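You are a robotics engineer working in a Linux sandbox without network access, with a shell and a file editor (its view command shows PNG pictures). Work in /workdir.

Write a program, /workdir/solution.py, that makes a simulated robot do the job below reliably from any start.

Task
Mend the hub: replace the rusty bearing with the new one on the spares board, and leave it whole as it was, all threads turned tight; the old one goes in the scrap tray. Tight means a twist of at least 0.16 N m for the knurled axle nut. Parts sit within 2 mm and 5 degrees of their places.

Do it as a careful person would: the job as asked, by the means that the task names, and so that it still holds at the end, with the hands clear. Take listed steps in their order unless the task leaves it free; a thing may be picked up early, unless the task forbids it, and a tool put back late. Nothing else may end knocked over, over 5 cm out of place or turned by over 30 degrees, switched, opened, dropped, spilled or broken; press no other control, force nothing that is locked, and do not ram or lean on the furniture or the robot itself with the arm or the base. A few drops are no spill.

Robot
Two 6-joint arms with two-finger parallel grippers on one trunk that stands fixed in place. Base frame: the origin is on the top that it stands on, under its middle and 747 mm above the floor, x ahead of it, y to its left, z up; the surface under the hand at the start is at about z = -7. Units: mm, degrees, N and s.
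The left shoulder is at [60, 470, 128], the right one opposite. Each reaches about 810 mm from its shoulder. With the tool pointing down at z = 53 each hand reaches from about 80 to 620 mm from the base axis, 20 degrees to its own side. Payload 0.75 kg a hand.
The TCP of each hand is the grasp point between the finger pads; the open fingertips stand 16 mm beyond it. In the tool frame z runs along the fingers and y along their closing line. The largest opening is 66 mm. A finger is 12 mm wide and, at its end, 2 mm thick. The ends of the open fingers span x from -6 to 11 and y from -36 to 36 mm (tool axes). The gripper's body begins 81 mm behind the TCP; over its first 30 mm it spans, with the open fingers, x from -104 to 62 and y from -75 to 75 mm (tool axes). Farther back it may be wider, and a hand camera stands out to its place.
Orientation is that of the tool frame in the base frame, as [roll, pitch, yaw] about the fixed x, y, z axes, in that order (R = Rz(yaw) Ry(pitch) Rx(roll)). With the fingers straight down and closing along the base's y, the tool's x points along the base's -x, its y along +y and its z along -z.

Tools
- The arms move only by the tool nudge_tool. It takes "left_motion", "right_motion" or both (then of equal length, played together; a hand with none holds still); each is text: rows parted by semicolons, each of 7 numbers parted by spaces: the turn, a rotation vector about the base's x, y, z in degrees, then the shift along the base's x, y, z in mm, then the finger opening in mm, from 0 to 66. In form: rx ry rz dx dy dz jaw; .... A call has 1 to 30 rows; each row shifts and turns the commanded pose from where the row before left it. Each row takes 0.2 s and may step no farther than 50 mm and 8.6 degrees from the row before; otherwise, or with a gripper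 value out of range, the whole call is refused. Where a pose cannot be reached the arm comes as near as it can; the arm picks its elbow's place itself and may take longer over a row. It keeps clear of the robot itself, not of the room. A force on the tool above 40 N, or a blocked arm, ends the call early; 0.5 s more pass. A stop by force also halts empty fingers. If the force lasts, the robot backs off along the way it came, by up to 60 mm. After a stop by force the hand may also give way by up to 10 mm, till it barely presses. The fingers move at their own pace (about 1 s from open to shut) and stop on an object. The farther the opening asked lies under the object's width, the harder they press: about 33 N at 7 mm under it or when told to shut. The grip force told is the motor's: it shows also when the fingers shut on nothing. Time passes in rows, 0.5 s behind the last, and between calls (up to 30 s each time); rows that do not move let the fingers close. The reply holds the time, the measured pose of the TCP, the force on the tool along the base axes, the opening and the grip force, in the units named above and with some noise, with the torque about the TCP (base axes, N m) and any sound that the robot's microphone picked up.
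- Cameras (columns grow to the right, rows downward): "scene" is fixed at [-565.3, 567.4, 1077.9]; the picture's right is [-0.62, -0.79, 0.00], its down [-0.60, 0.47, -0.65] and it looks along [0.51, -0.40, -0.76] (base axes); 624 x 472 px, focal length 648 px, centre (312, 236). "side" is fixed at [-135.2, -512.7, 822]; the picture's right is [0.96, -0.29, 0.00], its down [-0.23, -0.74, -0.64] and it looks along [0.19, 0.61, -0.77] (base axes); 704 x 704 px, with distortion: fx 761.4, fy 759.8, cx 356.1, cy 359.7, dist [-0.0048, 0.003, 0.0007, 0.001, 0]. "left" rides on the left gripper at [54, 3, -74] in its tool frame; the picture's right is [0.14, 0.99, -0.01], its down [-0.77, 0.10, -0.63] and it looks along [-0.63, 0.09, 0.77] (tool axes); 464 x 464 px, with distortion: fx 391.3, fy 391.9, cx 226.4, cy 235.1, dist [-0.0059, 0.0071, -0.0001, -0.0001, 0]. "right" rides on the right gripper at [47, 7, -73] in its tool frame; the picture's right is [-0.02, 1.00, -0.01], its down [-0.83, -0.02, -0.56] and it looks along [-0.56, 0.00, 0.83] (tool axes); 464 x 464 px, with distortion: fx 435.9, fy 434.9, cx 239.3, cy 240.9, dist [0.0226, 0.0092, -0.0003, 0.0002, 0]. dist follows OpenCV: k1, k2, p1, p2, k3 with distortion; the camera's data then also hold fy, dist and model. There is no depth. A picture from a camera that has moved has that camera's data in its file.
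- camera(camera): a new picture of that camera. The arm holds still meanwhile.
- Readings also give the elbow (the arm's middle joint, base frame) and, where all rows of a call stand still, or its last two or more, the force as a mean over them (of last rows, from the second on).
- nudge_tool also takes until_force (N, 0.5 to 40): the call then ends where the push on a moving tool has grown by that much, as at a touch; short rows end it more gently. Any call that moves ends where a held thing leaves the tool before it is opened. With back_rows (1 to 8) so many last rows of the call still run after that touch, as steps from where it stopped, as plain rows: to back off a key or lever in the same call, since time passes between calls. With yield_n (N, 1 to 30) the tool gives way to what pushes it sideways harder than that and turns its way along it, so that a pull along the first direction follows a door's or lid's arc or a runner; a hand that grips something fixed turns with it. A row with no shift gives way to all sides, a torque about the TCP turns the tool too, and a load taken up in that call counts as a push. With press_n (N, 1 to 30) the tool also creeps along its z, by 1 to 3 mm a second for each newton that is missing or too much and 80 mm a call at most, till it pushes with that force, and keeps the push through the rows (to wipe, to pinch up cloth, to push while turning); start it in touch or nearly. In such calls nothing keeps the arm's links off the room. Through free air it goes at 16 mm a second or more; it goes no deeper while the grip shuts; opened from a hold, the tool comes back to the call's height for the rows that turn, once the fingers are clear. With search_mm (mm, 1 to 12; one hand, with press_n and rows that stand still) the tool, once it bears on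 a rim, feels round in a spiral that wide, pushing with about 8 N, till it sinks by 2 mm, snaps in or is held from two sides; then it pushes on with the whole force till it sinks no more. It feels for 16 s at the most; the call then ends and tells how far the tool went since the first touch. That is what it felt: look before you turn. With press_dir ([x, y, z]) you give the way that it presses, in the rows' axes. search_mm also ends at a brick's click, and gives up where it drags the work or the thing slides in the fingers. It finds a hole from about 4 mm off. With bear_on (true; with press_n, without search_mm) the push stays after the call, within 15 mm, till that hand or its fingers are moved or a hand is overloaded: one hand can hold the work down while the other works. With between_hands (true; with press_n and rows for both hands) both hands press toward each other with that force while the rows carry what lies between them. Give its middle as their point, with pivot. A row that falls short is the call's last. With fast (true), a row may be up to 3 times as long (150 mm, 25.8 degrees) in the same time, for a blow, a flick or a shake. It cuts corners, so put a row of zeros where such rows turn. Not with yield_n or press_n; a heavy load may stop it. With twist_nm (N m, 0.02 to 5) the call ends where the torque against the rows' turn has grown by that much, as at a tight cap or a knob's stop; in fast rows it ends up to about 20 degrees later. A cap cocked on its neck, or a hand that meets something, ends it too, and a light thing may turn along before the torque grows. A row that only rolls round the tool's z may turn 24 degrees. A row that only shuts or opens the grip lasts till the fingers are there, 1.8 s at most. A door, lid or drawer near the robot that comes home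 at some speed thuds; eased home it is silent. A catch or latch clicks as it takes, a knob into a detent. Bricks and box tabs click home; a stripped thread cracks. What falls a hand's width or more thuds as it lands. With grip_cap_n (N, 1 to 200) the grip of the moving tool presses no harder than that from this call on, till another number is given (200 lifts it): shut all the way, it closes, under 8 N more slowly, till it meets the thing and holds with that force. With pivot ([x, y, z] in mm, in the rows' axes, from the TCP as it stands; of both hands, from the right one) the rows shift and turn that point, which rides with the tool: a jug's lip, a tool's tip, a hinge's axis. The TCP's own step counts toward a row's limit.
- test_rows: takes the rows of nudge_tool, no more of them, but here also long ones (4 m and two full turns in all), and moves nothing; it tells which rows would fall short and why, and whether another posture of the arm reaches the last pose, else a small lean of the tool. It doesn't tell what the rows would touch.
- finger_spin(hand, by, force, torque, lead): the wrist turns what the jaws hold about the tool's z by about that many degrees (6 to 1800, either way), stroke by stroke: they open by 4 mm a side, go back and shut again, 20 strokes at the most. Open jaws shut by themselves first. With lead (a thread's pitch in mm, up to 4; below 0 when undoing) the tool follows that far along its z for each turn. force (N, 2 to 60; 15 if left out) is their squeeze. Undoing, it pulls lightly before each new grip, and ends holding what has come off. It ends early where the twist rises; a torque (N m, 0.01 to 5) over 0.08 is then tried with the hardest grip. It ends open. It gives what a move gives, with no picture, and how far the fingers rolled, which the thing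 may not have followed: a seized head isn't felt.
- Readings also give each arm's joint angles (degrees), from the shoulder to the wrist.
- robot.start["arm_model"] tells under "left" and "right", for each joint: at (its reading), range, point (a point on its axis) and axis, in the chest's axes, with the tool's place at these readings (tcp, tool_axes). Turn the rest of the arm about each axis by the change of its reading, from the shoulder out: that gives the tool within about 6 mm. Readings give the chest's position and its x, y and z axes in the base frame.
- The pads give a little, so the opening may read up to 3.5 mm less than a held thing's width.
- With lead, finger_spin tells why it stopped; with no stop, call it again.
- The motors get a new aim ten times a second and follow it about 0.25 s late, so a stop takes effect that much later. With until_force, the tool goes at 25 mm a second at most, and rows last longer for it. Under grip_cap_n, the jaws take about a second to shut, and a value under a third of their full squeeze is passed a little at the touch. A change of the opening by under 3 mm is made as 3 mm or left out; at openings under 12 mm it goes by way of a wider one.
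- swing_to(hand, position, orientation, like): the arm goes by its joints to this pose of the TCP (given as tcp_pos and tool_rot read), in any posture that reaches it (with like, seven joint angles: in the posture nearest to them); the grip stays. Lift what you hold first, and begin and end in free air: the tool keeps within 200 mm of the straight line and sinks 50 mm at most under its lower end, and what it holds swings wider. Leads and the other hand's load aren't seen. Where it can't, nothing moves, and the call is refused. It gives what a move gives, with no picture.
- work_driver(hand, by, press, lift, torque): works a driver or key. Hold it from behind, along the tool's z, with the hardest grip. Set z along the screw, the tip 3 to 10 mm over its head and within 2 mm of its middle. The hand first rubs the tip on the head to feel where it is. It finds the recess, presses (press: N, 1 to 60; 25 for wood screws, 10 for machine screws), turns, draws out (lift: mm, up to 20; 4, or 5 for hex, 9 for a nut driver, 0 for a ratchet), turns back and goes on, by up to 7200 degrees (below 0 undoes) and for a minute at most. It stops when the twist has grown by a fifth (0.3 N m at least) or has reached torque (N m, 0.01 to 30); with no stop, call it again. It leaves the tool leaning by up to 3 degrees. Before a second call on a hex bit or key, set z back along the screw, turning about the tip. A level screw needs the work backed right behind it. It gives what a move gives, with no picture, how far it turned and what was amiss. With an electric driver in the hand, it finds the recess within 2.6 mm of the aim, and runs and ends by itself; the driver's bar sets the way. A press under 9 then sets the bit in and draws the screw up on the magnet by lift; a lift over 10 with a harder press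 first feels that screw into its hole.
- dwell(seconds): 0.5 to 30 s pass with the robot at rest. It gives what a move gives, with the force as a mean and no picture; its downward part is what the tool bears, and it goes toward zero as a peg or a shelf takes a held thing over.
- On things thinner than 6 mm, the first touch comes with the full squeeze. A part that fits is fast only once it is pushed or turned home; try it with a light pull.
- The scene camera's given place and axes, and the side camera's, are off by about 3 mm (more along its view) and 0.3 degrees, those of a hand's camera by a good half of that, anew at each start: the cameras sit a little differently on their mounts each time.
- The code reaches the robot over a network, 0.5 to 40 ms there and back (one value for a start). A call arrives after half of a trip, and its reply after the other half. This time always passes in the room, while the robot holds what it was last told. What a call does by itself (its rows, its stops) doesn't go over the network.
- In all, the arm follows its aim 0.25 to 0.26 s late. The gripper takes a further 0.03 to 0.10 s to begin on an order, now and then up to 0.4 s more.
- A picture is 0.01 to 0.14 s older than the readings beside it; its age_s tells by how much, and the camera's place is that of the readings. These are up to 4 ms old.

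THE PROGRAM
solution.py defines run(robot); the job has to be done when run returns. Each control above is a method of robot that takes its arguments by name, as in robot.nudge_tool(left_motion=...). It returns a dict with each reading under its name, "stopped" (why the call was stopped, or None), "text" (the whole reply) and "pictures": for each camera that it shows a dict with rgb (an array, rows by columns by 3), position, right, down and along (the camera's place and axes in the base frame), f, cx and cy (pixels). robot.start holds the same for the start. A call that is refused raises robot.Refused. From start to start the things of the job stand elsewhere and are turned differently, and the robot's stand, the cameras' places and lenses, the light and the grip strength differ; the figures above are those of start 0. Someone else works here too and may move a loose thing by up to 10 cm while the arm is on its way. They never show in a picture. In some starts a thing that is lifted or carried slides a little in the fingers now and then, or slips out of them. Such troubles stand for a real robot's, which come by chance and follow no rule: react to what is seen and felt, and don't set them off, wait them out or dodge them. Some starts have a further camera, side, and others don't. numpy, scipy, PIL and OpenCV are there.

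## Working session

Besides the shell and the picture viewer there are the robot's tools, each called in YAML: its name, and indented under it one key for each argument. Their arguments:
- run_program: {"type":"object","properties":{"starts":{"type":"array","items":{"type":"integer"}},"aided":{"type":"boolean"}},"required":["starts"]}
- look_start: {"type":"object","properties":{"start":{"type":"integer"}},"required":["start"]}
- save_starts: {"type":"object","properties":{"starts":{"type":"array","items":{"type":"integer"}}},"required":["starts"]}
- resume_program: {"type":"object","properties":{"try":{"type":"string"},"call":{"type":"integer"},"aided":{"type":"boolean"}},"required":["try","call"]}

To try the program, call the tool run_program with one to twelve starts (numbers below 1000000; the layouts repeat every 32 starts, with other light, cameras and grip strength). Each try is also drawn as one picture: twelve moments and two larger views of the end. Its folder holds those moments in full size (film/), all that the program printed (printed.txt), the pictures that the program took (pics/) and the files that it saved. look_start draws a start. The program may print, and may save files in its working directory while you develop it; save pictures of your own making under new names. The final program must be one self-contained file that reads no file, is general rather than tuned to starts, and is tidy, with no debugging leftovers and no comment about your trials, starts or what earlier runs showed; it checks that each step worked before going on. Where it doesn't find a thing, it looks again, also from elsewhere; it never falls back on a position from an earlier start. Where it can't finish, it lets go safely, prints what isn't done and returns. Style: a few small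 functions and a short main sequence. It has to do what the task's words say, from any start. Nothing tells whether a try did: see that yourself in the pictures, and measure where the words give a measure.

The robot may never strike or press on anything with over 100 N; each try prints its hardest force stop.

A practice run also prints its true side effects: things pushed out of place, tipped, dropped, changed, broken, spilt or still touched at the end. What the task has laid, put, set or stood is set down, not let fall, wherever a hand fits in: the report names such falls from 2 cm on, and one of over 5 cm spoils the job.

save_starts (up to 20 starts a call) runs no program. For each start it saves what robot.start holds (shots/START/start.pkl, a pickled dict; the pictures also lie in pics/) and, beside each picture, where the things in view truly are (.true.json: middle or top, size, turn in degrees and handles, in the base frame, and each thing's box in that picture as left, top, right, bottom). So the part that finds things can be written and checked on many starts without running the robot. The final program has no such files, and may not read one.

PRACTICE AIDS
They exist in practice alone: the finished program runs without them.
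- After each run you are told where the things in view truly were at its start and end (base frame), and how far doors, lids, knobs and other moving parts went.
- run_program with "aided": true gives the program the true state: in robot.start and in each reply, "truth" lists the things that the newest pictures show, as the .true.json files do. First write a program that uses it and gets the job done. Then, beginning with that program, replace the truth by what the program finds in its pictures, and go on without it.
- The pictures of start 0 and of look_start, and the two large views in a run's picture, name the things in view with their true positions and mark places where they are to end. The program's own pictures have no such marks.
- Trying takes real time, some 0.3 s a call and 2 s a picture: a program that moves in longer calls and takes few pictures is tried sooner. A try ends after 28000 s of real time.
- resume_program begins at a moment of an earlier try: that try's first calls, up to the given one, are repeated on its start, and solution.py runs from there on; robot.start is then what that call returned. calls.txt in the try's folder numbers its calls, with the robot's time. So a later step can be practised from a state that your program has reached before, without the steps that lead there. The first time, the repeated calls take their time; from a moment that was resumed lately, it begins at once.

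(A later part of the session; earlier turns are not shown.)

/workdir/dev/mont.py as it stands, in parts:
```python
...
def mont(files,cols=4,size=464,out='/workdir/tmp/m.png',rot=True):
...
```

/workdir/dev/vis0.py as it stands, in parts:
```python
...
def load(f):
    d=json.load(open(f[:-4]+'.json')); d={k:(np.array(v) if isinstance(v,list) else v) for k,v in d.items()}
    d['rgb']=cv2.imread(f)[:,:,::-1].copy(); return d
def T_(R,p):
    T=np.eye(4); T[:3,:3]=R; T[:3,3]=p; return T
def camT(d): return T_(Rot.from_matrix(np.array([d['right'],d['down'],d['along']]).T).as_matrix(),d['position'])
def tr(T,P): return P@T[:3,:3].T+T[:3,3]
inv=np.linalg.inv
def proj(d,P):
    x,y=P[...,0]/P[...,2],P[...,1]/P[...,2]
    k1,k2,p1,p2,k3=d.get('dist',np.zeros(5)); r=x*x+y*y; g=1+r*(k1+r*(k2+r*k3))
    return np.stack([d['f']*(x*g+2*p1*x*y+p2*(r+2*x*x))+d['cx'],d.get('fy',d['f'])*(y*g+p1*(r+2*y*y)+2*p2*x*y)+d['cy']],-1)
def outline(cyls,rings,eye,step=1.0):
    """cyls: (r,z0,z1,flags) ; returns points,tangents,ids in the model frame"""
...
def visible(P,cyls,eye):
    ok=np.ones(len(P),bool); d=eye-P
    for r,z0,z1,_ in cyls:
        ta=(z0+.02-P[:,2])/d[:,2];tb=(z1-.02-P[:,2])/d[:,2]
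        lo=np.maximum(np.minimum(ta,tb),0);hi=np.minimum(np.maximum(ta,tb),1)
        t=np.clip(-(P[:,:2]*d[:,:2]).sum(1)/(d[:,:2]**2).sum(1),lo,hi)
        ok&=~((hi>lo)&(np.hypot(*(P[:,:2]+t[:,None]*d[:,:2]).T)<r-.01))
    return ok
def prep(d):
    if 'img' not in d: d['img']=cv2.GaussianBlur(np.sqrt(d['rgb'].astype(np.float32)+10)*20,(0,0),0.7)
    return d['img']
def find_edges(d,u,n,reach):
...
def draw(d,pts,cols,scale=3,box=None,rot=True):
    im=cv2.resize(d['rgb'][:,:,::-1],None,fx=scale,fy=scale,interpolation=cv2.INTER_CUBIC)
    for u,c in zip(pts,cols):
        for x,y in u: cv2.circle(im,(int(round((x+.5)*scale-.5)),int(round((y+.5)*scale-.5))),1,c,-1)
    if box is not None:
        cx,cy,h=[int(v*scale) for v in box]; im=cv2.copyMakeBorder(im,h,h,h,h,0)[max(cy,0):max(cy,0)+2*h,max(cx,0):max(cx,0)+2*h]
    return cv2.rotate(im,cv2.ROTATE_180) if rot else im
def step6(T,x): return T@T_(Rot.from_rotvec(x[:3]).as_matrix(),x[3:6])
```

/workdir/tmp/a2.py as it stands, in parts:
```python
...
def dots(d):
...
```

View /workdir/tmp/m.png

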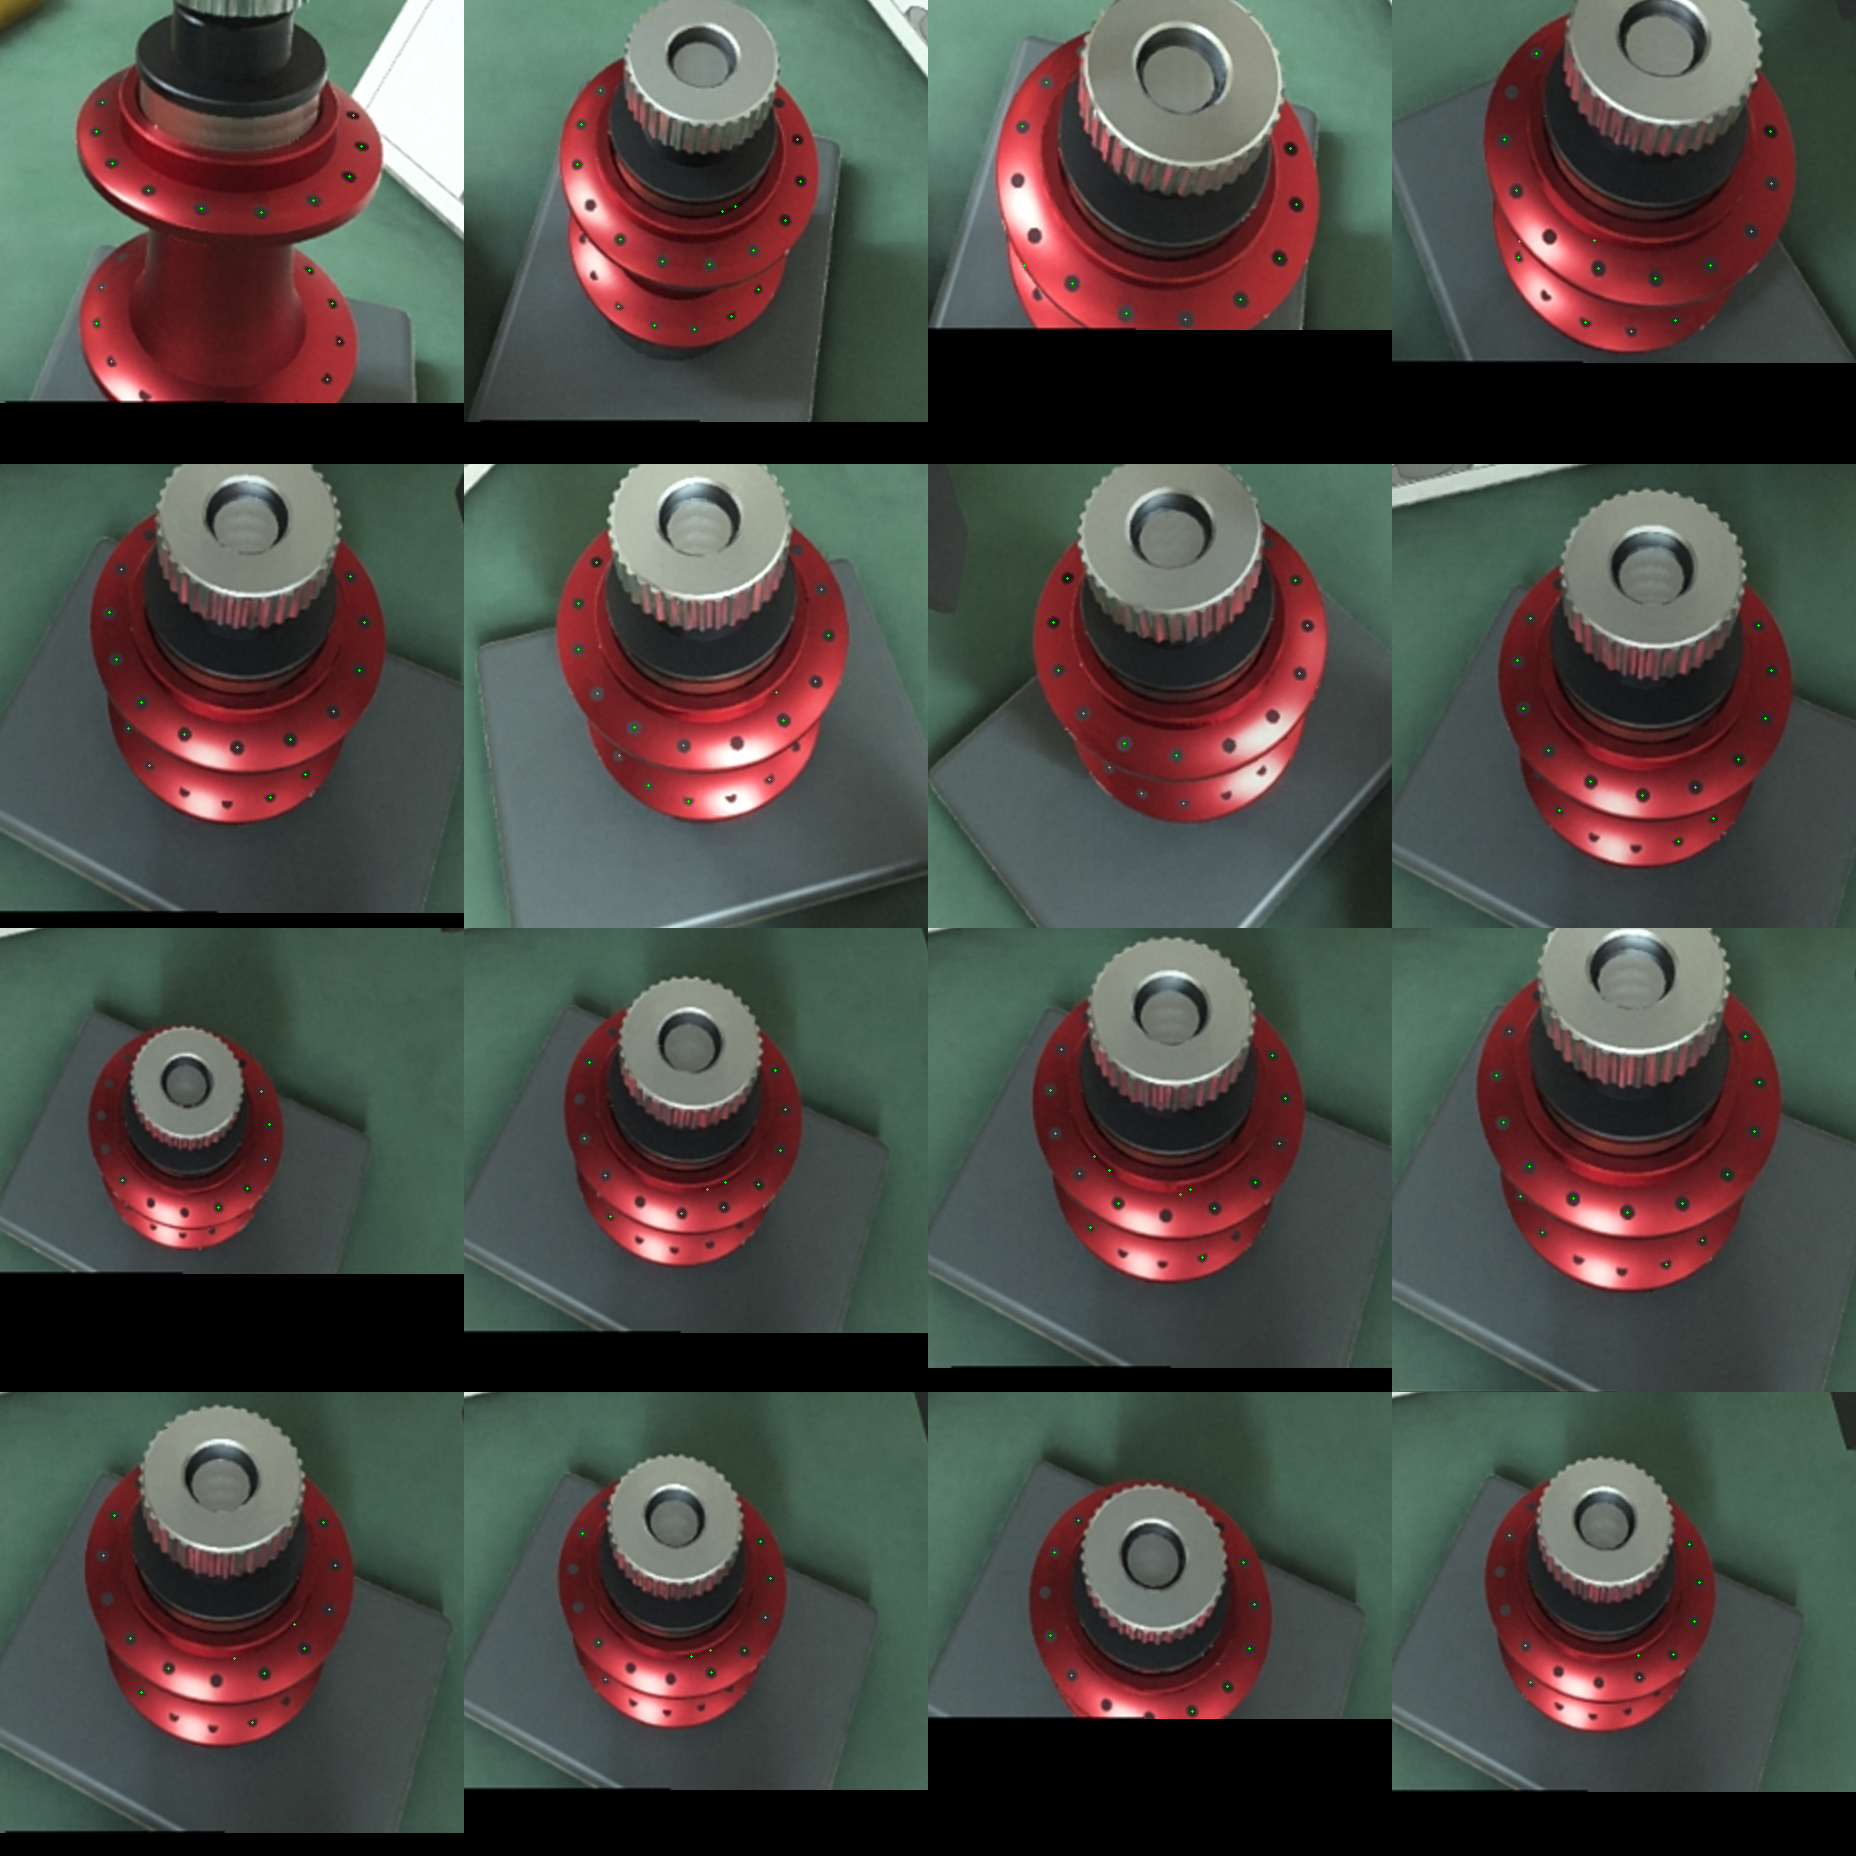

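```bash
cd /workdir && cat > tmp/a3.py <<'E'
import sys; sys.path.insert(0,'dev')
from vis0 import *; from mont import mont
import pickle
S=0.989
CY=[(13.3,140.5,152.5,1),(10,127,137,1),(16.8,124,127,1),(16,114,124,1),(19.6,113,118,1),(28,110,113,1),(15,62,110,0),(28,59,62,1),(19.6,54,59,0),(16,48,58,0),(10,36,48,0)]
RG=[(13.3,152.5),(13.3,140.5),(6,152.5),(16.8,124),(16.8,127),(28,110),(28,113),(28,59),(28,62),(19.6,118)]
def plate(a=60,b=45,z=16):
    P=[];T=[];I=[]
    for sg in(-1,1):
        t=np.arange(-a+5,a-4,1.5);P.append(np.c_[t,0*t+sg*b,0*t+z]);T.append(np.c_[0*t-sg,0*t,0*t]);I+=[200+(sg>0)]*len(t)
        t=np.arange(-b+5,b-4,1.5);P.append(np.c_[0*t+sg*a,t,0*t+z]);T.append(np.c_[0*t,0*t+sg,0*t]);I+=[202+(sg>0)]*len(t)
    return np.vstack(P),np.vstack(T),np.array(I)
def finger_ok(u):
    return (u[:,0]>66)&(u[:,0]<344)&(u[:,1]<460)&(u[:,1]>5)|(u[:,1]<160)&(u[:,1]>5)&(u[:,0]>4)&(u[:,0]<459)
def samples(d,T,useplate=True):
    eye=inv(T)[:3,3]/S
    P,Tn,I=outline(CY,RG,eye)
    if useplate:
        p,t,i=plate()
        nrm=np.c_[t[:,1],-t[:,0]]; near=((eye[:2]-p[:,:2])*nrm).sum(1)>0
        p[near,2]=1
        ok=visible(p,CY,eye); P=np.vstack([P,p[ok]]);Tn=np.vstack([Tn,t[ok]]);I=np.r_[I,i[ok]]
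    u=proj(d,tr(T,P*S)); n=proj(d,tr(T,(P+0.1*Tn)*S))-u; n=n[:,::-1]*[1,-1]; n/=np.linalg.norm(n,axis=1)[:,None]
    ok=finger_ok(u)
    return P[ok],u[ok],n[ok],I[ok]
def fit(d,T,sched):
    for reach,pl in sched:
        P,u,n,I=samples(d,T,pl); off,w=find_edges(d,u,n,reach); tg=u+off[:,None]*n
        c=np.array([0,0,110.]);Tc=T_(np.eye(3),c)
        f=lambda x: np.r_[w*((proj(d,tr(step6(T@Tc,x),P*S-c))-tg)*n).sum(1),x[:3]*20,x[3:]*.1]
        x=least_squares(f,np.zeros(6),loss='cauchy',f_scale=reach/4).x; T=step6(T@Tc,x)@inv(Tc)
    return T
if __name__=='__main__':
    D=pickle.load(open('tmp/dots.pkl','rb'))
    H=T_(Rot.from_euler('z',-114,degrees=True).as_matrix(),[124,-10,-7.3])
    out={};ims=[]
    for f in D:
        d=load(f); T=inv(camT(d))@H
        P,u,n,I=samples(d,T,False)
        im=prep(d); gx=cv2.Sobel(im,-1,1,0)/8;gy=cv2.Sobel(im,-1,0,1)/8
        best=None
        for tx in (-4,0,4):
          for ty in (-4,0,4):
            c=T_(np.eye(3),[0,0,115]);T1=step6(T@c,np.r_[np.radians([tx,ty,0]),0,0,0])@inv(c)
            P,u,n,I=samples(d,T1,False);u=u[::3];n=n[::3]
            sh=np.mgrid[-50:51:2,-50:51:2].reshape(2,-1).T
            U=np.clip(np.round(u[None]+sh[:,None]).astype(int),0,463)
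            g=np.linalg.norm(gx[U[...,1],U[...,0]]*n[None,:,:1]+gy[U[...,1],U[...,0]]*n[None,:,1:],axis=2)
            sc=np.tanh(g/25).mean(1);k=sc.argmax()
            if best is None or sc[k]>best[0]:
                T2=T1.copy();T2[:2,3]+=sh[k]*tr(T1,np.array([0,0,115.]))[2]/d['f'];best=(sc[k],T2)
        T=fit(d,best[1],[(6,0),(6,0),(4,0),(3,0),(10,1),(6,1),(3,1),(2,1),(2,1)])
        out[f]=T; P,u,n,I=samples(d,T)
        ims.append(draw(d,[u],[(0,255,0)],2,(*u.mean(0),116)))
        C=H@inv(T); E=C@inv(camT(d)); tcp=tr(camT(d),np.array([-6.8,-1.7,87]))
        print(f[-30:],'rot',Rot.from_matrix(E[:3,:3]).as_rotvec(degrees=True),'tcp',tcp,'err',tr(E,tcp)-tcp)
    pickle.dump(out,open('tmp/poses.pkl','wb'))
    mont(ims[:16],rot=False)
E
python3 tmp/a3.py
```

```text
/004_start0/pics/003_right.png rot [  2.84  -1.48 -41.52] tcp [ 109.46 -127.07  231.05] err [-81.32  63.2   10.41]
/004_start0/pics/006_right.png rot [ 2.84 -1.07  2.52] tcp [ 107.71 -144.63  157.13] err [-16.88   7.54  14.47]
/004_start0/pics/008_right.png rot [ 2.48 -0.72  1.35] tcp [ 103.81 -141.91  131.94] err [-7.08  3.07 14.91]
/004_start0/pics/010_right.png rot [ 1.95 -0.86  2.29] tcp [ 107.89 -139.12  128.59] err [-2.73  2.31 15.51]
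/004_start0/pics/012_right.png rot [ 1.99 -0.66  2.38] tcp [ 109.89 -137.3   126.96] err [-7.31  1.95 16.16]
/004_start0/pics/014_right.png rot [ 1.74 -0.71  3.77] tcp [ 109.54 -136.35  125.56] err [-8.57  1.21 17.21]
/004_start0/pics/017_right.png rot [  1.67  -1.25 -32.94] tcp [118.02 -72.95 154.34] err [-39.36  35.07  10.5 ]
/004_start0/pics/019_right.png rot [ 1.08  1.12 -9.2 ] tcp [124.13 -46.56 206.85] err [-18.1   23.47   0.55]
/004_start0/pics/021_right.png rot [ -4.23  -1.74 -21.47] tcp [126.13 -16.53 184.44] err [-12.99  22.68   2.54]
/004_start0/pics/024_right.png rot [-2.46  5.13  3.19] tcp [122.89 -12.26 185.2 ] err [-13.3    9.52  -4.2 ]
/004_start0/pics/026_right.png rot [-4.96  7.87 39.22] tcp [123.13 -11.57 184.98] err [ -4.16  13.9  -34.58]
/004_start0/pics/028_right.png rot [-10.73  -3.43  -1.36] tcp [123.19 -12.9  181.32] err [-14.25  21.04  -7.37]
/004_start0/pics/031_right.png rot [ 9.54  3.37 -1.79] tcp [123.86 -12.73 180.83] err [ -3.5    0.77 -15.06]
/004_start0/pics/033_right.png rot [4.66 1.32 1.53] tcp [121.55 -15.75 181.95] err [-13.68  12.6    1.52]
/004_start0/pics/035_right.png rot [  2.65  -7.06 -69.21] tcp [125.48 -13.31 289.37] err [-4.61 24.11 -8.42]
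/004_start0/pics/038_right.png rot [ 3.74  0.04 -7.3 ] tcp [122.92 -11.2  230.94] err [ -5.14  12.74 -16.03]
/004_start0/pics/040_right.png rot [  4.64   0.46 -23.01] tcp [122.87 -15.75 200.23] err [-9.4  18.05  1.33]
/004_start0/pics/042_right.png rot [4.48 1.53 4.71] tcp [123.03 -14.65 178.13] err [-14.4   11.93   1.82]
/004_start0/pics/044_right.png rot [  5.16  -1.37 -68.28] tcp [122.12 -16.01 202.29] err [ 2.89 20.59 -1.39]
/004_start0/pics/047_right.png rot [6.73 0.46 5.84] tcp [122.9  -13.66 241.95] err [-11.04   7.09  -8.41]
/004_start0/pics/052_right.png rot [ 6.07 -3.69 23.92] tcp [143.72 -13.33 242.15] err [-23.17   8.54  -4.38]
/004_start0/pics/058_right.png rot [ 4.53  0.95 -7.19] tcp [123.51 -10.76 240.94] err [-11.05  13.58   1.22]
/004_start0/pics/064_right.png rot [5.27 2.42 5.81] tcp [103.49 -10.21 237.78] err [-12.75   8.06   8.02]
/004_start0/pics/070_right.png rot [  4.56   0.26 -14.51] tcp [123.85 -11.8  237.88] err [-11.1   15.5    5.35]
/004_start0/pics/076_right.png rot [ 10.12   0.36 -95.4 ] tcp [125.08   7.4  241.69] err [ 15.9  -33.03 -53.9 ]
/004_start0/pics/081_right.png rot [  4.72   0.73 -13.69] tcp [123.25  -8.98 232.68] err [-8.87 14.5   1.07]
/004_start0/pics/087_right.png rot [ 4.11  1.68 17.62] tcp [123.86 -29.62 234.97] err [-11.81   8.75   3.05]
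/004_start0/pics/093_right.png rot [4.65 1.   3.24] tcp [124.56 -13.85 241.27] err [-14.08  10.97   5.68]
/004_start0/pics/099_right.png rot [  4.73  -0.96 -55.06] tcp [125.23 -11.72 220.58] err [ 1.04 17.23  0.88]
/004_start0/pics/105_right.png rot [  4.64   0.83 -10.15] tcp [125.31 -12.21 195.77] err [-11.23  14.81   1.73]
/004_start0/pics/110_right.png rot [  4.78  -0.95 -54.49] tcp [124.9  -12.9  215.27] err [-0.32 17.96  0.88]
/004_start0/pics/116_right.png rot [4.63 1.16 1.46] tcp [124.69 -13.35 241.89] err [-13.23  11.08   1.62]
/003_start0/pics/002_right.png rot [4.52 1.06 1.75] tcp [122.43 -12.   272.29] err [-13.38  10.57   5.48]
/003_start0/pics/008_right.png rot [  5.35  -1.36 -70.02] tcp [122.78  -7.15 221.41] err [10.64 12.71 -1.92]
/003_start0/pics/010_right.png rot [ -1.59  -6.77 -69.52] tcp [122.54 -10.71 189.58] err [ 7.79 21.49 -5.75]
/003_start0/pics/012_right.png rot [4.42 1.56 8.85] tcp [123.36 -10.34 170.17] err [-15.48  10.69   2.38]
/003_start0/pics/014_right.png rot [9.71 4.23 4.88] tcp [124.53 -11.6  185.31] err [ -6.48  -2.62 -14.81]
/003_start0/pics/017_right.png rot [0.21 8.02 2.58] tcp [121.63 -11.67 191.35] err [ 2.86 14.66  0.35]
/003_start0/pics/019_right.png rot [ 3.43  4.35 41.57] tcp [125.    -7.85 187.38] err [-16.34   3.28  -6.66]
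/003_start0/pics/055_right.png rot [ 1.73  9.1  39.38] tcp [123.93  -6.1  178.08] err [ -7.93   8.96 -26.79]
/003_start0/pics/058_right.png rot [ 4.66  7.49 42.64] tcp [123.92  -6.24 177.67] err [ -9.     5.19 -26.78]
/003_start0/pics/060_right.png rot [ 5.29  4.07 22.68] tcp [123.92  -6.24 177.67] err [ -6.72   7.48 -25.97]
/003_start0/pics/062_right.png rot [ 4.31  6.83 37.52] tcp [123.92  -6.24 177.67] err [ -9.5    6.25 -23.4 ]
```

View /workdir/tmp/m.png

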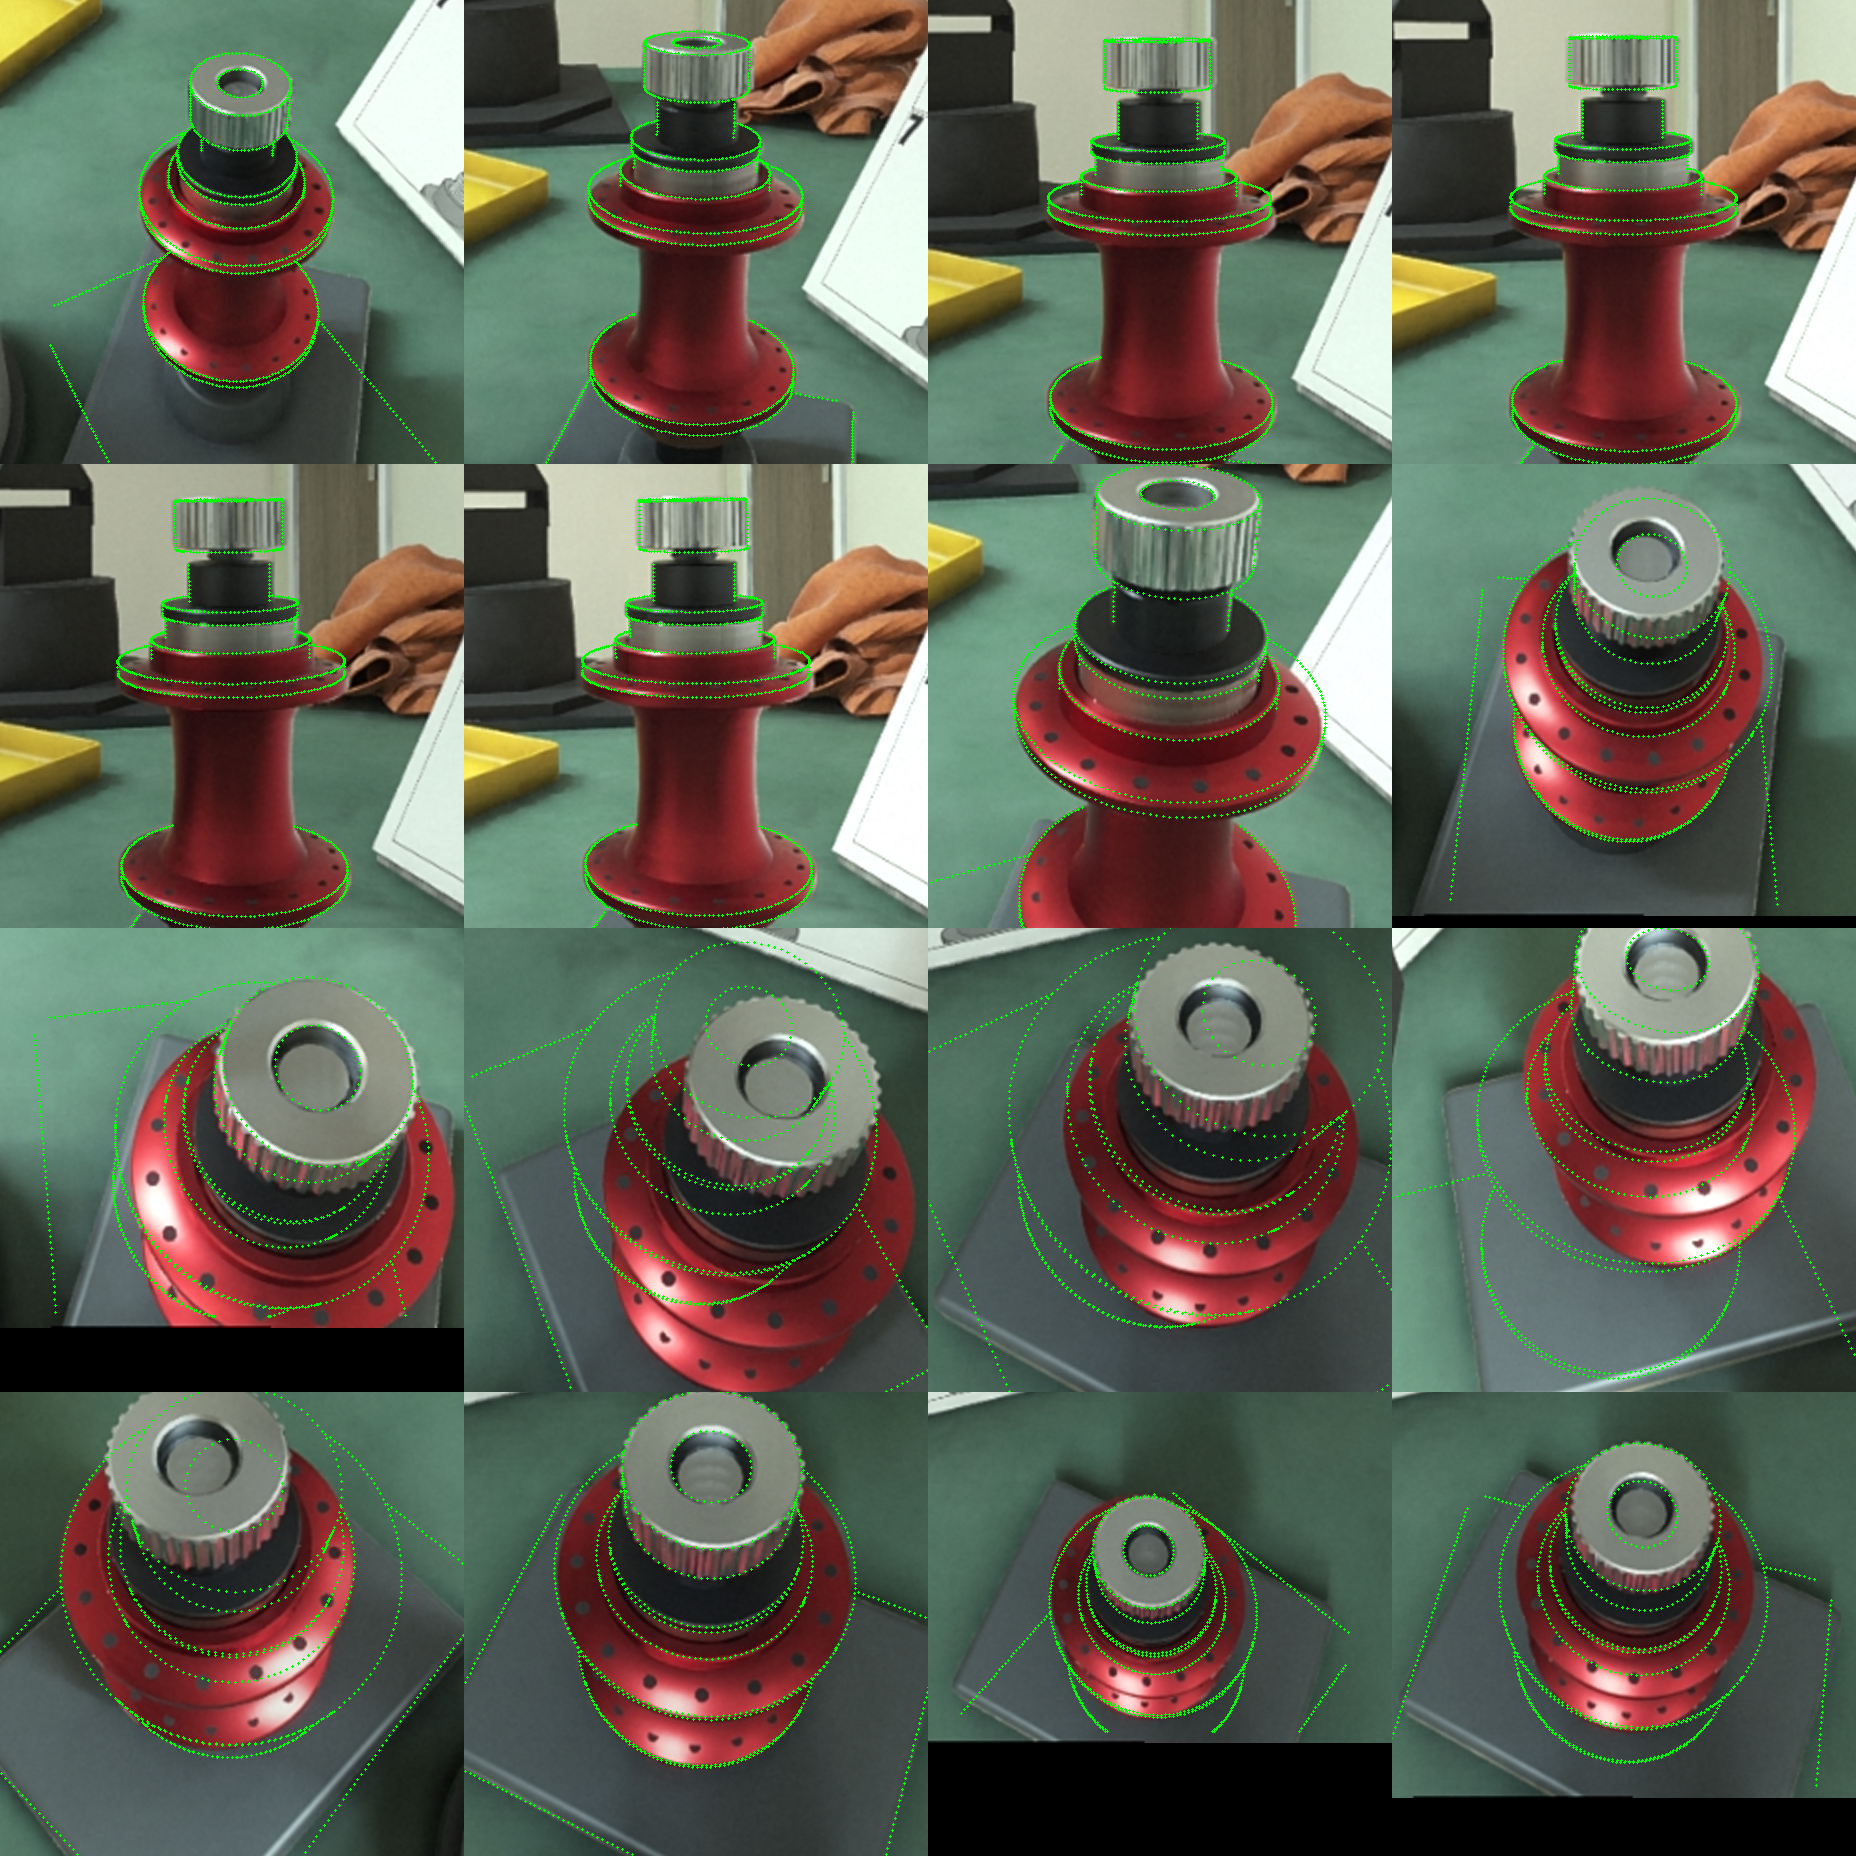

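```bash
cd /workdir && cat > tmp/a4.py <<'E'
import sys; sys.path.insert(0,'dev')
from vis0 import *; from mont import mont
import pickle
from scipy.sparse import lil_matrix
S=0.989
PAR=dict(nr=13.3,nt=152.5,nb=140.5,br=6.,bz=152.,cr=16.9,c0=124.,c1=127.,kr=10.,er=16.,lr=19.6,lt=118.,f0=108.5,f1=111.5,g0=60.5,g1=63.5,pa=60.,pb=45.,pz=15.,p0=1.,dr=24.5,dz=111.7,da=0.,fr=28.)
FIX=['lt','fr']
def geom(p,eye,plate=True):
    g=type('G',(),p)
    CY=[(g.nr,g.nb,g.nt,1),(g.kr,g.c1,137,1),(g.cr,g.c0,g.c1,1),(g.er,114,g.c0,1),(g.lr,g.f1,g.lt,1),(g.fr,g.f0,g.f1,1),(15,g.g1,g.f0,0),(g.fr,g.g0,g.g1,1),(19.6,54,g.g0,0),(16,48,58,0),(10,36,48,0),(21,15,36,0)]
    RG=[(g.nr,g.nt,0),(g.nr,g.nb,0),(g.br,g.bz,0),(g.cr,g.c0,0),(g.cr,g.c1,0),(g.fr,g.f0,1),(g.fr,g.f1,1),(g.fr,g.g0,1),(g.fr,g.g1,1),(g.lr,g.lt,0)]
    P=[];Tn=[];K=[]
    for j,(r,z,k) in enumerate(RG):
        a=np.linspace(0,2*np.pi,150 if k else 40 if j==2 else 80,endpoint=False)
        P.append(np.c_[r*np.cos(a),r*np.sin(a),0*a+z]);Tn.append(np.c_[-np.sin(a),np.cos(a),0*a])
        near=eye[0]*np.cos(a)+eye[1]*np.sin(a)>r
        K.append(np.where(near&(j in(6,8)),-1,3 if j==2 else k))
    az=np.arctan2(eye[1],eye[0]); D=np.hypot(*eye[:2])
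    for r,z0,z1,side in CY[:5]:
        for sg in(-1,1):
            a=az+sg*np.arccos(min(1,r/D)); z=np.linspace(z0+1,z1-1,8)
            P.append(np.c_[r*np.cos(a)+0*z,r*np.sin(a)+0*z,z]);Tn.append(np.c_[0*z,0*z,0*z+sg]);K.append(np.full(8,0 if D>90 else -1))
    for nx,ny in((1,0),(0,1),(-1,0),(0,-1)):
        n=np.array([nx,ny,0.]);t=np.array([-ny,nx,0.]);h,l=(g.pa,45) if nx else (g.pb,60)
        s=np.arange(-l+5,l-4,1.5)[:,None]
        P.append(n*h+s*t+[0,0,g.p0 if eye@n>(60 if nx else 45) else g.pz]);Tn.append(t+0*s);K.append(np.full(len(s),2 if plate else -1))
    a=np.arange(16)*np.pi/8+np.radians(g.da)
    Dt=np.c_[g.dr*np.cos(a),g.dr*np.sin(a),0*a+g.dz]
    return np.vstack(P),np.vstack(Tn),np.concatenate(K),CY,Dt
def finger_ok(u):
    return (u[:,0]>66)&(u[:,0]<344)&(u[:,1]<460)&(u[:,1]>5)|(u[:,1]<160)&(u[:,1]>5)&(u[:,0]>4)&(u[:,0]<459)
def samples(d,T,p,plate=True):
    eye=inv(T)[:3,3]/S
    P,Tn,K,CY,Dt=geom(p,eye,plate)
    u=proj(d,tr(T,P*S)); n=proj(d,tr(T,(P+0.1*Tn)*S))-u; n=n[:,::-1]*[1,-1]; n/=np.linalg.norm(n,axis=1)[:,None]
    ok=np.flatnonzero(finger_ok(u)&(visible(P,CY,eye)|(K==3)&(eye[2]>190))&(K>=0))
    return P[ok],u[ok],n[ok],K[ok],ok,eye
def chroma(d):
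    if 'ch' not in d:
        im=d['rgb'].astype(np.float32); c=(im[...,0]-im[...,1])/(im[...,0]+im[...,1]+20)
        d['ch']=dict(d,img=cv2.GaussianBlur(np.dstack([np.clip(c,-.3,.3)*300]*2),(0,0),1.0))
    return d['ch']
def fit(d,T,p,sched):
    Tc=T_(np.eye(3),[0,0,110.]);T0=T;x=np.zeros(6)
    for reach,mode in sched:
        P,u,n,K,_,_=samples(d,T,p); off,w=find_edges(chroma(d) if mode else d,u,n,reach); tg=u+off[:,None]*n
        if mode: w=w*((K==1)|(K==2))
        f=lambda x: np.r_[w*((proj(d,tr(step6(T0@Tc,x)@inv(Tc),P*S))-tg)*n).sum(1),np.repeat(x[:3]*5,16),x[3:]*.02]
        x=least_squares(f,x,loss='cauchy',f_scale=reach/3,x_scale=[.01]*3+[1]*3).x; T=step6(T0@Tc,x)@inv(Tc)
    return T
if __name__=='__main__':
    D=pickle.load(open('tmp/dots.pkl','rb')); fs=list(D)[:-4]
    H=T_(Rot.from_euler('z',-114,degrees=True).as_matrix(),[124,-10,-7.3])
    ds=[load(f) for f in fs];Ts=[];p=dict(PAR)
    for i,d in enumerate(ds):
        tcp=tr(camT(d),np.array([-6.8,-1.7,87])); rv,e=([3.8,0,1.5],[-13,10,6]) if i in(0,6) else ([2.5,-.8,1.5],[-7,3,14]) if i<6 else ([4.6,1.1,1.5],[-13.5,11.5,2])
        E=T_(np.eye(3),tcp+e)@T_(Rot.from_rotvec(rv,degrees=True).as_matrix(),[0,0,0])@T_(np.eye(3),-tcp)
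        Ts.append(fit(d,inv(E@camT(d))@H,p,[(20,1),(14,1),(10,1),(6,1),(4,1),(3,0),(2,0)]))
    # dot phase
    d=ds[13];T=Ts[13];best=min((np.minimum(np.linalg.norm(proj(d,tr(T,geom(dict(p,da=a),np.ones(3)*99)[4]*S))[None]-D[fs[13]][:,None],axis=2).min(1),8).sum(),a) for a in np.arange(0,22.5,.5));p['da']=best[1];print(best)
    names=[k for k in p if k not in FIX]
    for it in range(4):
        obs=[]
        for f,d,T in zip(fs,ds,Ts):
            P,u,n,K,ok,eye=samples(d,T,p); off,w=find_edges(d,u,n,2.5 if it<2 else 2)
            ud=proj(d,tr(T,geom(p,eye)[4]*S)); dd=np.linalg.norm(ud[None]-D[f][:,None],axis=2); m=dd.min(1)<3
            obs.append((ok,eye,u+off[:,None]*n,n,w,dd.argmin(1)[m],D[f][m]))
        def res(x):
            q=dict(p,**dict(zip(names,x))); r=[]
            for i,(d,T,(ok,eye,tg,n,w,di,du)) in enumerate(zip(ds,Ts,obs)):
                Ti=step6(T,x[len(names)+6*i:][:6]); G=geom(q,eye)
                r.append(np.r_[w*((proj(d,tr(Ti,G[0][ok]*S))-tg)*n).sum(1),np.tile((proj(d,tr(Ti,G[4][di]*S))-du).ravel(),8)])
            return r
        x0=np.r_[[p[k] for k in names],np.zeros(6*len(ds))]; r0=res(x0); sp=lil_matrix((sum(map(len,r0)),len(x0)),dtype=int);a=0
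        for i,r in enumerate(r0): sp[a:a+len(r),:len(names)]=1; sp[a:a+len(r),len(names)+6*i:len(names)+6*i+6]=1; a+=len(r)
        R=least_squares(lambda x:np.concatenate(res(x)),x0,jac_sparsity=sp,loss='cauchy',f_scale=.5,x_scale='jac',max_nfev=15)
        p.update(zip(names,R.x)); Ts=[step6(T,R.x[len(names)+6*i:][:6]) for i,T in enumerate(Ts)]
        print(np.median(abs(R.fun)),{k:round(float(v),2) for k,v in p.items()})
    ims=[]
    for f,d,T in zip(fs,ds,Ts):
        u=samples(d,T,p)[1]
        ims.append(draw(d,[u],[(0,255,0)],2,(*u.mean(0),116)))
        C=H@inv(T); E=C@inv(camT(d)); tcp=tr(camT(d),np.array([-6.8,-1.7,87]))
        print(f[-28:-10],'rot',Rot.from_matrix(E[:3,:3]).as_rotvec(degrees=True),'tcp',tcp,'err',tr(E,tcp)-tcp)
    pickle.dump((fs,Ts,p),open('tmp/poses.pkl','wb'))
    mont(ims[:16],rot=False)
E
time python3 tmp/a4.py
```

```text
(np.float64(45.3100235261675), np.float64(21.5))
0.2675415820064133 {'nr': 13.6, 'nt': 152.95, 'nb': 141.03, 'br': 6.23, 'bz': 152.31, 'cr': 16.98, 'c0': 124.69, 'c1': 126.88, 'kr': 10.28, 'er': 16.2, 'lr': 19.39, 'lt': 118.0, 'f0': 108.46, 'f1': 110.1, 'g0': 60.74, 'g1': 63.15, 'pa': 60.32, 'pb': 45.17, 'pz': 15.2, 'p0': -2.74, 'dr': 24.15, 'dz': 111.34, 'da': 21.86, 'fr': 28.0}
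0.22798662988190166 {'nr': 13.69, 'nt': 152.91, 'nb': 141.48, 'br': 6.26, 'bz': 152.28, 'cr': 16.99, 'c0': 124.78, 'c1': 126.78, 'kr': 10.31, 'er': 16.17, 'lr': 19.38, 'lt': 118.0, 'f0': 108.65, 'f1': 109.94, 'g0': 60.93, 'g1': 62.98, 'pa': 60.46, 'pb': 45.33, 'pz': 15.33, 'p0': -2.97, 'dr': 24.18, 'dz': 111.28, 'da': 22.08, 'fr': 28.0}
0.19839844697602285 {'nr': 13.71, 'nt': 152.87, 'nb': 141.51, 'br': 6.27, 'bz': 152.23, 'cr': 17.01, 'c0': 124.77, 'c1': 126.7, 'kr': 10.29, 'er': 16.12, 'lr': 19.39, 'lt': 118.0, 'f0': 108.82, 'f1': 109.99, 'g0': 61.09, 'g1': 62.97, 'pa': 60.6, 'pb': 45.41, 'pz': 15.5, 'p0': -3.14, 'dr': 24.2, 'dz': 111.26, 'da': 22.24, 'fr': 28.0}
0.1864846465149033 {'nr': 13.73, 'nt': 152.83, 'nb': 141.5, 'br': 6.28, 'bz': 152.19, 'cr': 17.03, 'c0': 124.81, 'c1': 126.64, 'kr': 10.27, 'er': 16.07, 'lr': 19.42, 'lt': 118.0, 'f0': 109.06, 'f1': 110.01, 'g0': 61.31, 'g1': 63.03, 'pa': 60.68, 'pb': 45.47, 'pz': 15.58, 'p0': -3.28, 'dr': 24.23, 'dz': 111.2, 'da': 22.34, 'fr': 28.0}
04_start0/pics/003 rot [ 3.83 -0.44  3.06] tcp [ 109.46 -127.07  231.05] err [-16.45   9.47   9.81]
04_start0/pics/006 rot [12.2   0.45 -2.82] tcp [ 107.71 -144.63  157.13] err [ -9.36  31.64 -21.82]
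04_start0/pics/008 rot [ 0.83 -0.62  3.33] tcp [ 103.81 -141.91  131.94] err [-2.02  8.42 18.05]
04_start0/pics/010 rot [ 0.52 -0.69  3.62] tcp [ 107.89 -139.12  128.59] err [ 0.94  7.5  18.35]
04_start0/pics/012 rot [ 0.35 -0.66  4.51] tcp [ 109.89 -137.3   126.96] err [-2.19  6.84 19.4 ]
04_start0/pics/014 rot [ 0.47 -0.47  4.59] tcp [ 109.54 -136.35  125.56] err [-6.05  6.04 19.83]
04_start0/pics/017 rot [ 3.18 -1.01  2.31] tcp [118.02 -72.95 154.34] err [-15.77  10.75  10.49]
04_start0/pics/019 rot [3.63 0.98 3.27] tcp [124.13 -46.56 206.85] err [-15.22  12.27   2.99]
04_start0/pics/021 rot [5.08 0.47 3.51] tcp [126.13 -16.53 184.44] err [-15.94   9.87   3.67]
04_start0/pics/024 rot [3.89 1.23 3.09] tcp [122.89 -12.26 185.2 ] err [-15.5   12.12   2.95]
04_start0/pics/026 rot [4.47 0.95 3.26] tcp [123.13 -11.57 184.98] err [-15.44  12.28   3.75]
04_start0/pics/028 rot [4.49 0.96 3.19] tcp [123.19 -12.9  181.32] err [-14.58  12.37   3.03]
04_start0/pics/031 rot [4.55 1.34 2.87] tcp [123.86 -12.73 180.83] err [-13.58  12.28   3.36]
04_start0/pics/033 rot [4.62 0.87 3.09] tcp [121.55 -15.75 181.95] err [-15.13  12.25   3.33]
04_start0/pics/035 rot [4.47 0.6  3.53] tcp [125.48 -13.31 289.37] err [-14.47  10.45   3.57]
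04_start0/pics/038 rot [4.46 0.89 3.37] tcp [122.92 -11.2  230.94] err [-15.1   11.58   3.63]
04_start0/pics/040 rot [4.43 0.84 3.22] tcp [122.87 -15.75 200.23] err [-15.51  12.13   3.68]
04_start0/pics/042 rot [4.46 0.88 3.14] tcp [123.03 -14.65 178.13] err [-15.53  12.45   3.6 ]
04_start0/pics/044 rot [4.46 0.86 3.23] tcp [122.12 -16.01 202.29] err [-15.12  11.91   3.56]
04_start0/pics/047 rot [4.43 0.8  3.35] tcp [122.9  -13.66 241.95] err [-14.86  11.55   3.67]
04_start0/pics/052 rot [4.57 0.57 3.36] tcp [143.72 -13.33 242.15] err [-14.29  11.02   3.29]
04_start0/pics/058 rot [4.49 0.79 3.36] tcp [123.51 -10.76 240.94] err [-15.04  11.13   3.6 ]
04_start0/pics/064 rot [4.51 1.2  3.49] tcp [103.49 -10.21 237.78] err [-15.12  11.38   4.13]
04_start0/pics/070 rot [4.48 0.79 3.33] tcp [123.85 -11.8  237.88] err [-14.99  11.32   3.58]
04_start0/pics/076 rot [4.56 0.85 3.39] tcp [125.08   7.4  241.69] err [-14.47  10.57   3.5 ]
04_start0/pics/081 rot [4.51 0.82 3.38] tcp [123.25  -8.98 232.68] err [-14.96  11.17   3.83]
04_start0/pics/087 rot [4.29 0.8  3.26] tcp [123.86 -29.62 234.97] err [-15.01  11.99   3.04]
04_start0/pics/093 rot [4.43 0.75 3.33] tcp [124.56 -13.85 241.27] err [-14.63  11.46   3.66]
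04_start0/pics/099 rot [4.47 0.79 3.3 ] tcp [125.23 -11.72 220.58] err [-15.11  11.76   3.54]
04_start0/pics/105 rot [4.5  0.82 3.19] tcp [125.31 -12.21 195.77] err [-15.3   12.3    3.78]
04_start0/pics/110 rot [4.48 0.8  3.27] tcp [124.9  -12.9  215.27] err [-15.13  11.47   3.35]
04_start0/pics/116 rot [4.42 0.77 3.33] tcp [124.69 -13.35 241.89] err [-14.97  11.12   3.54]
03_start0/pics/002 rot [4.4  0.76 3.55] tcp [122.43 -12.   272.29] err [-14.83  10.41   3.59]
03_start0/pics/008 rot [4.49 0.9  3.38] tcp [122.78  -7.15 221.41] err [-15.04  11.46   3.79]
03_start0/pics/010 rot [4.49 0.87 3.24] tcp [122.54 -10.71 189.58] err [-15.22  12.07   3.93]
03_start0/pics/012 rot [4.51 0.9  3.14] tcp [123.36 -10.34 170.17] err [-15.33  12.3    3.76]
03_start0/pics/014 rot [4.41 0.9  3.3 ] tcp [124.53 -11.6  185.31] err [-14.75  12.     3.19]
03_start0/pics/017 rot [4.24 1.   2.97] tcp [121.63 -11.67 191.35] err [-15.19  12.2    3.25]
03_start0/pics/019 rot [4.47 0.89 3.32] tcp [125.    -7.85 187.38] err [-15.38  11.96   3.7 ]
real	1m7.963s
user	1m13.235s
sys	0m0.537s
```

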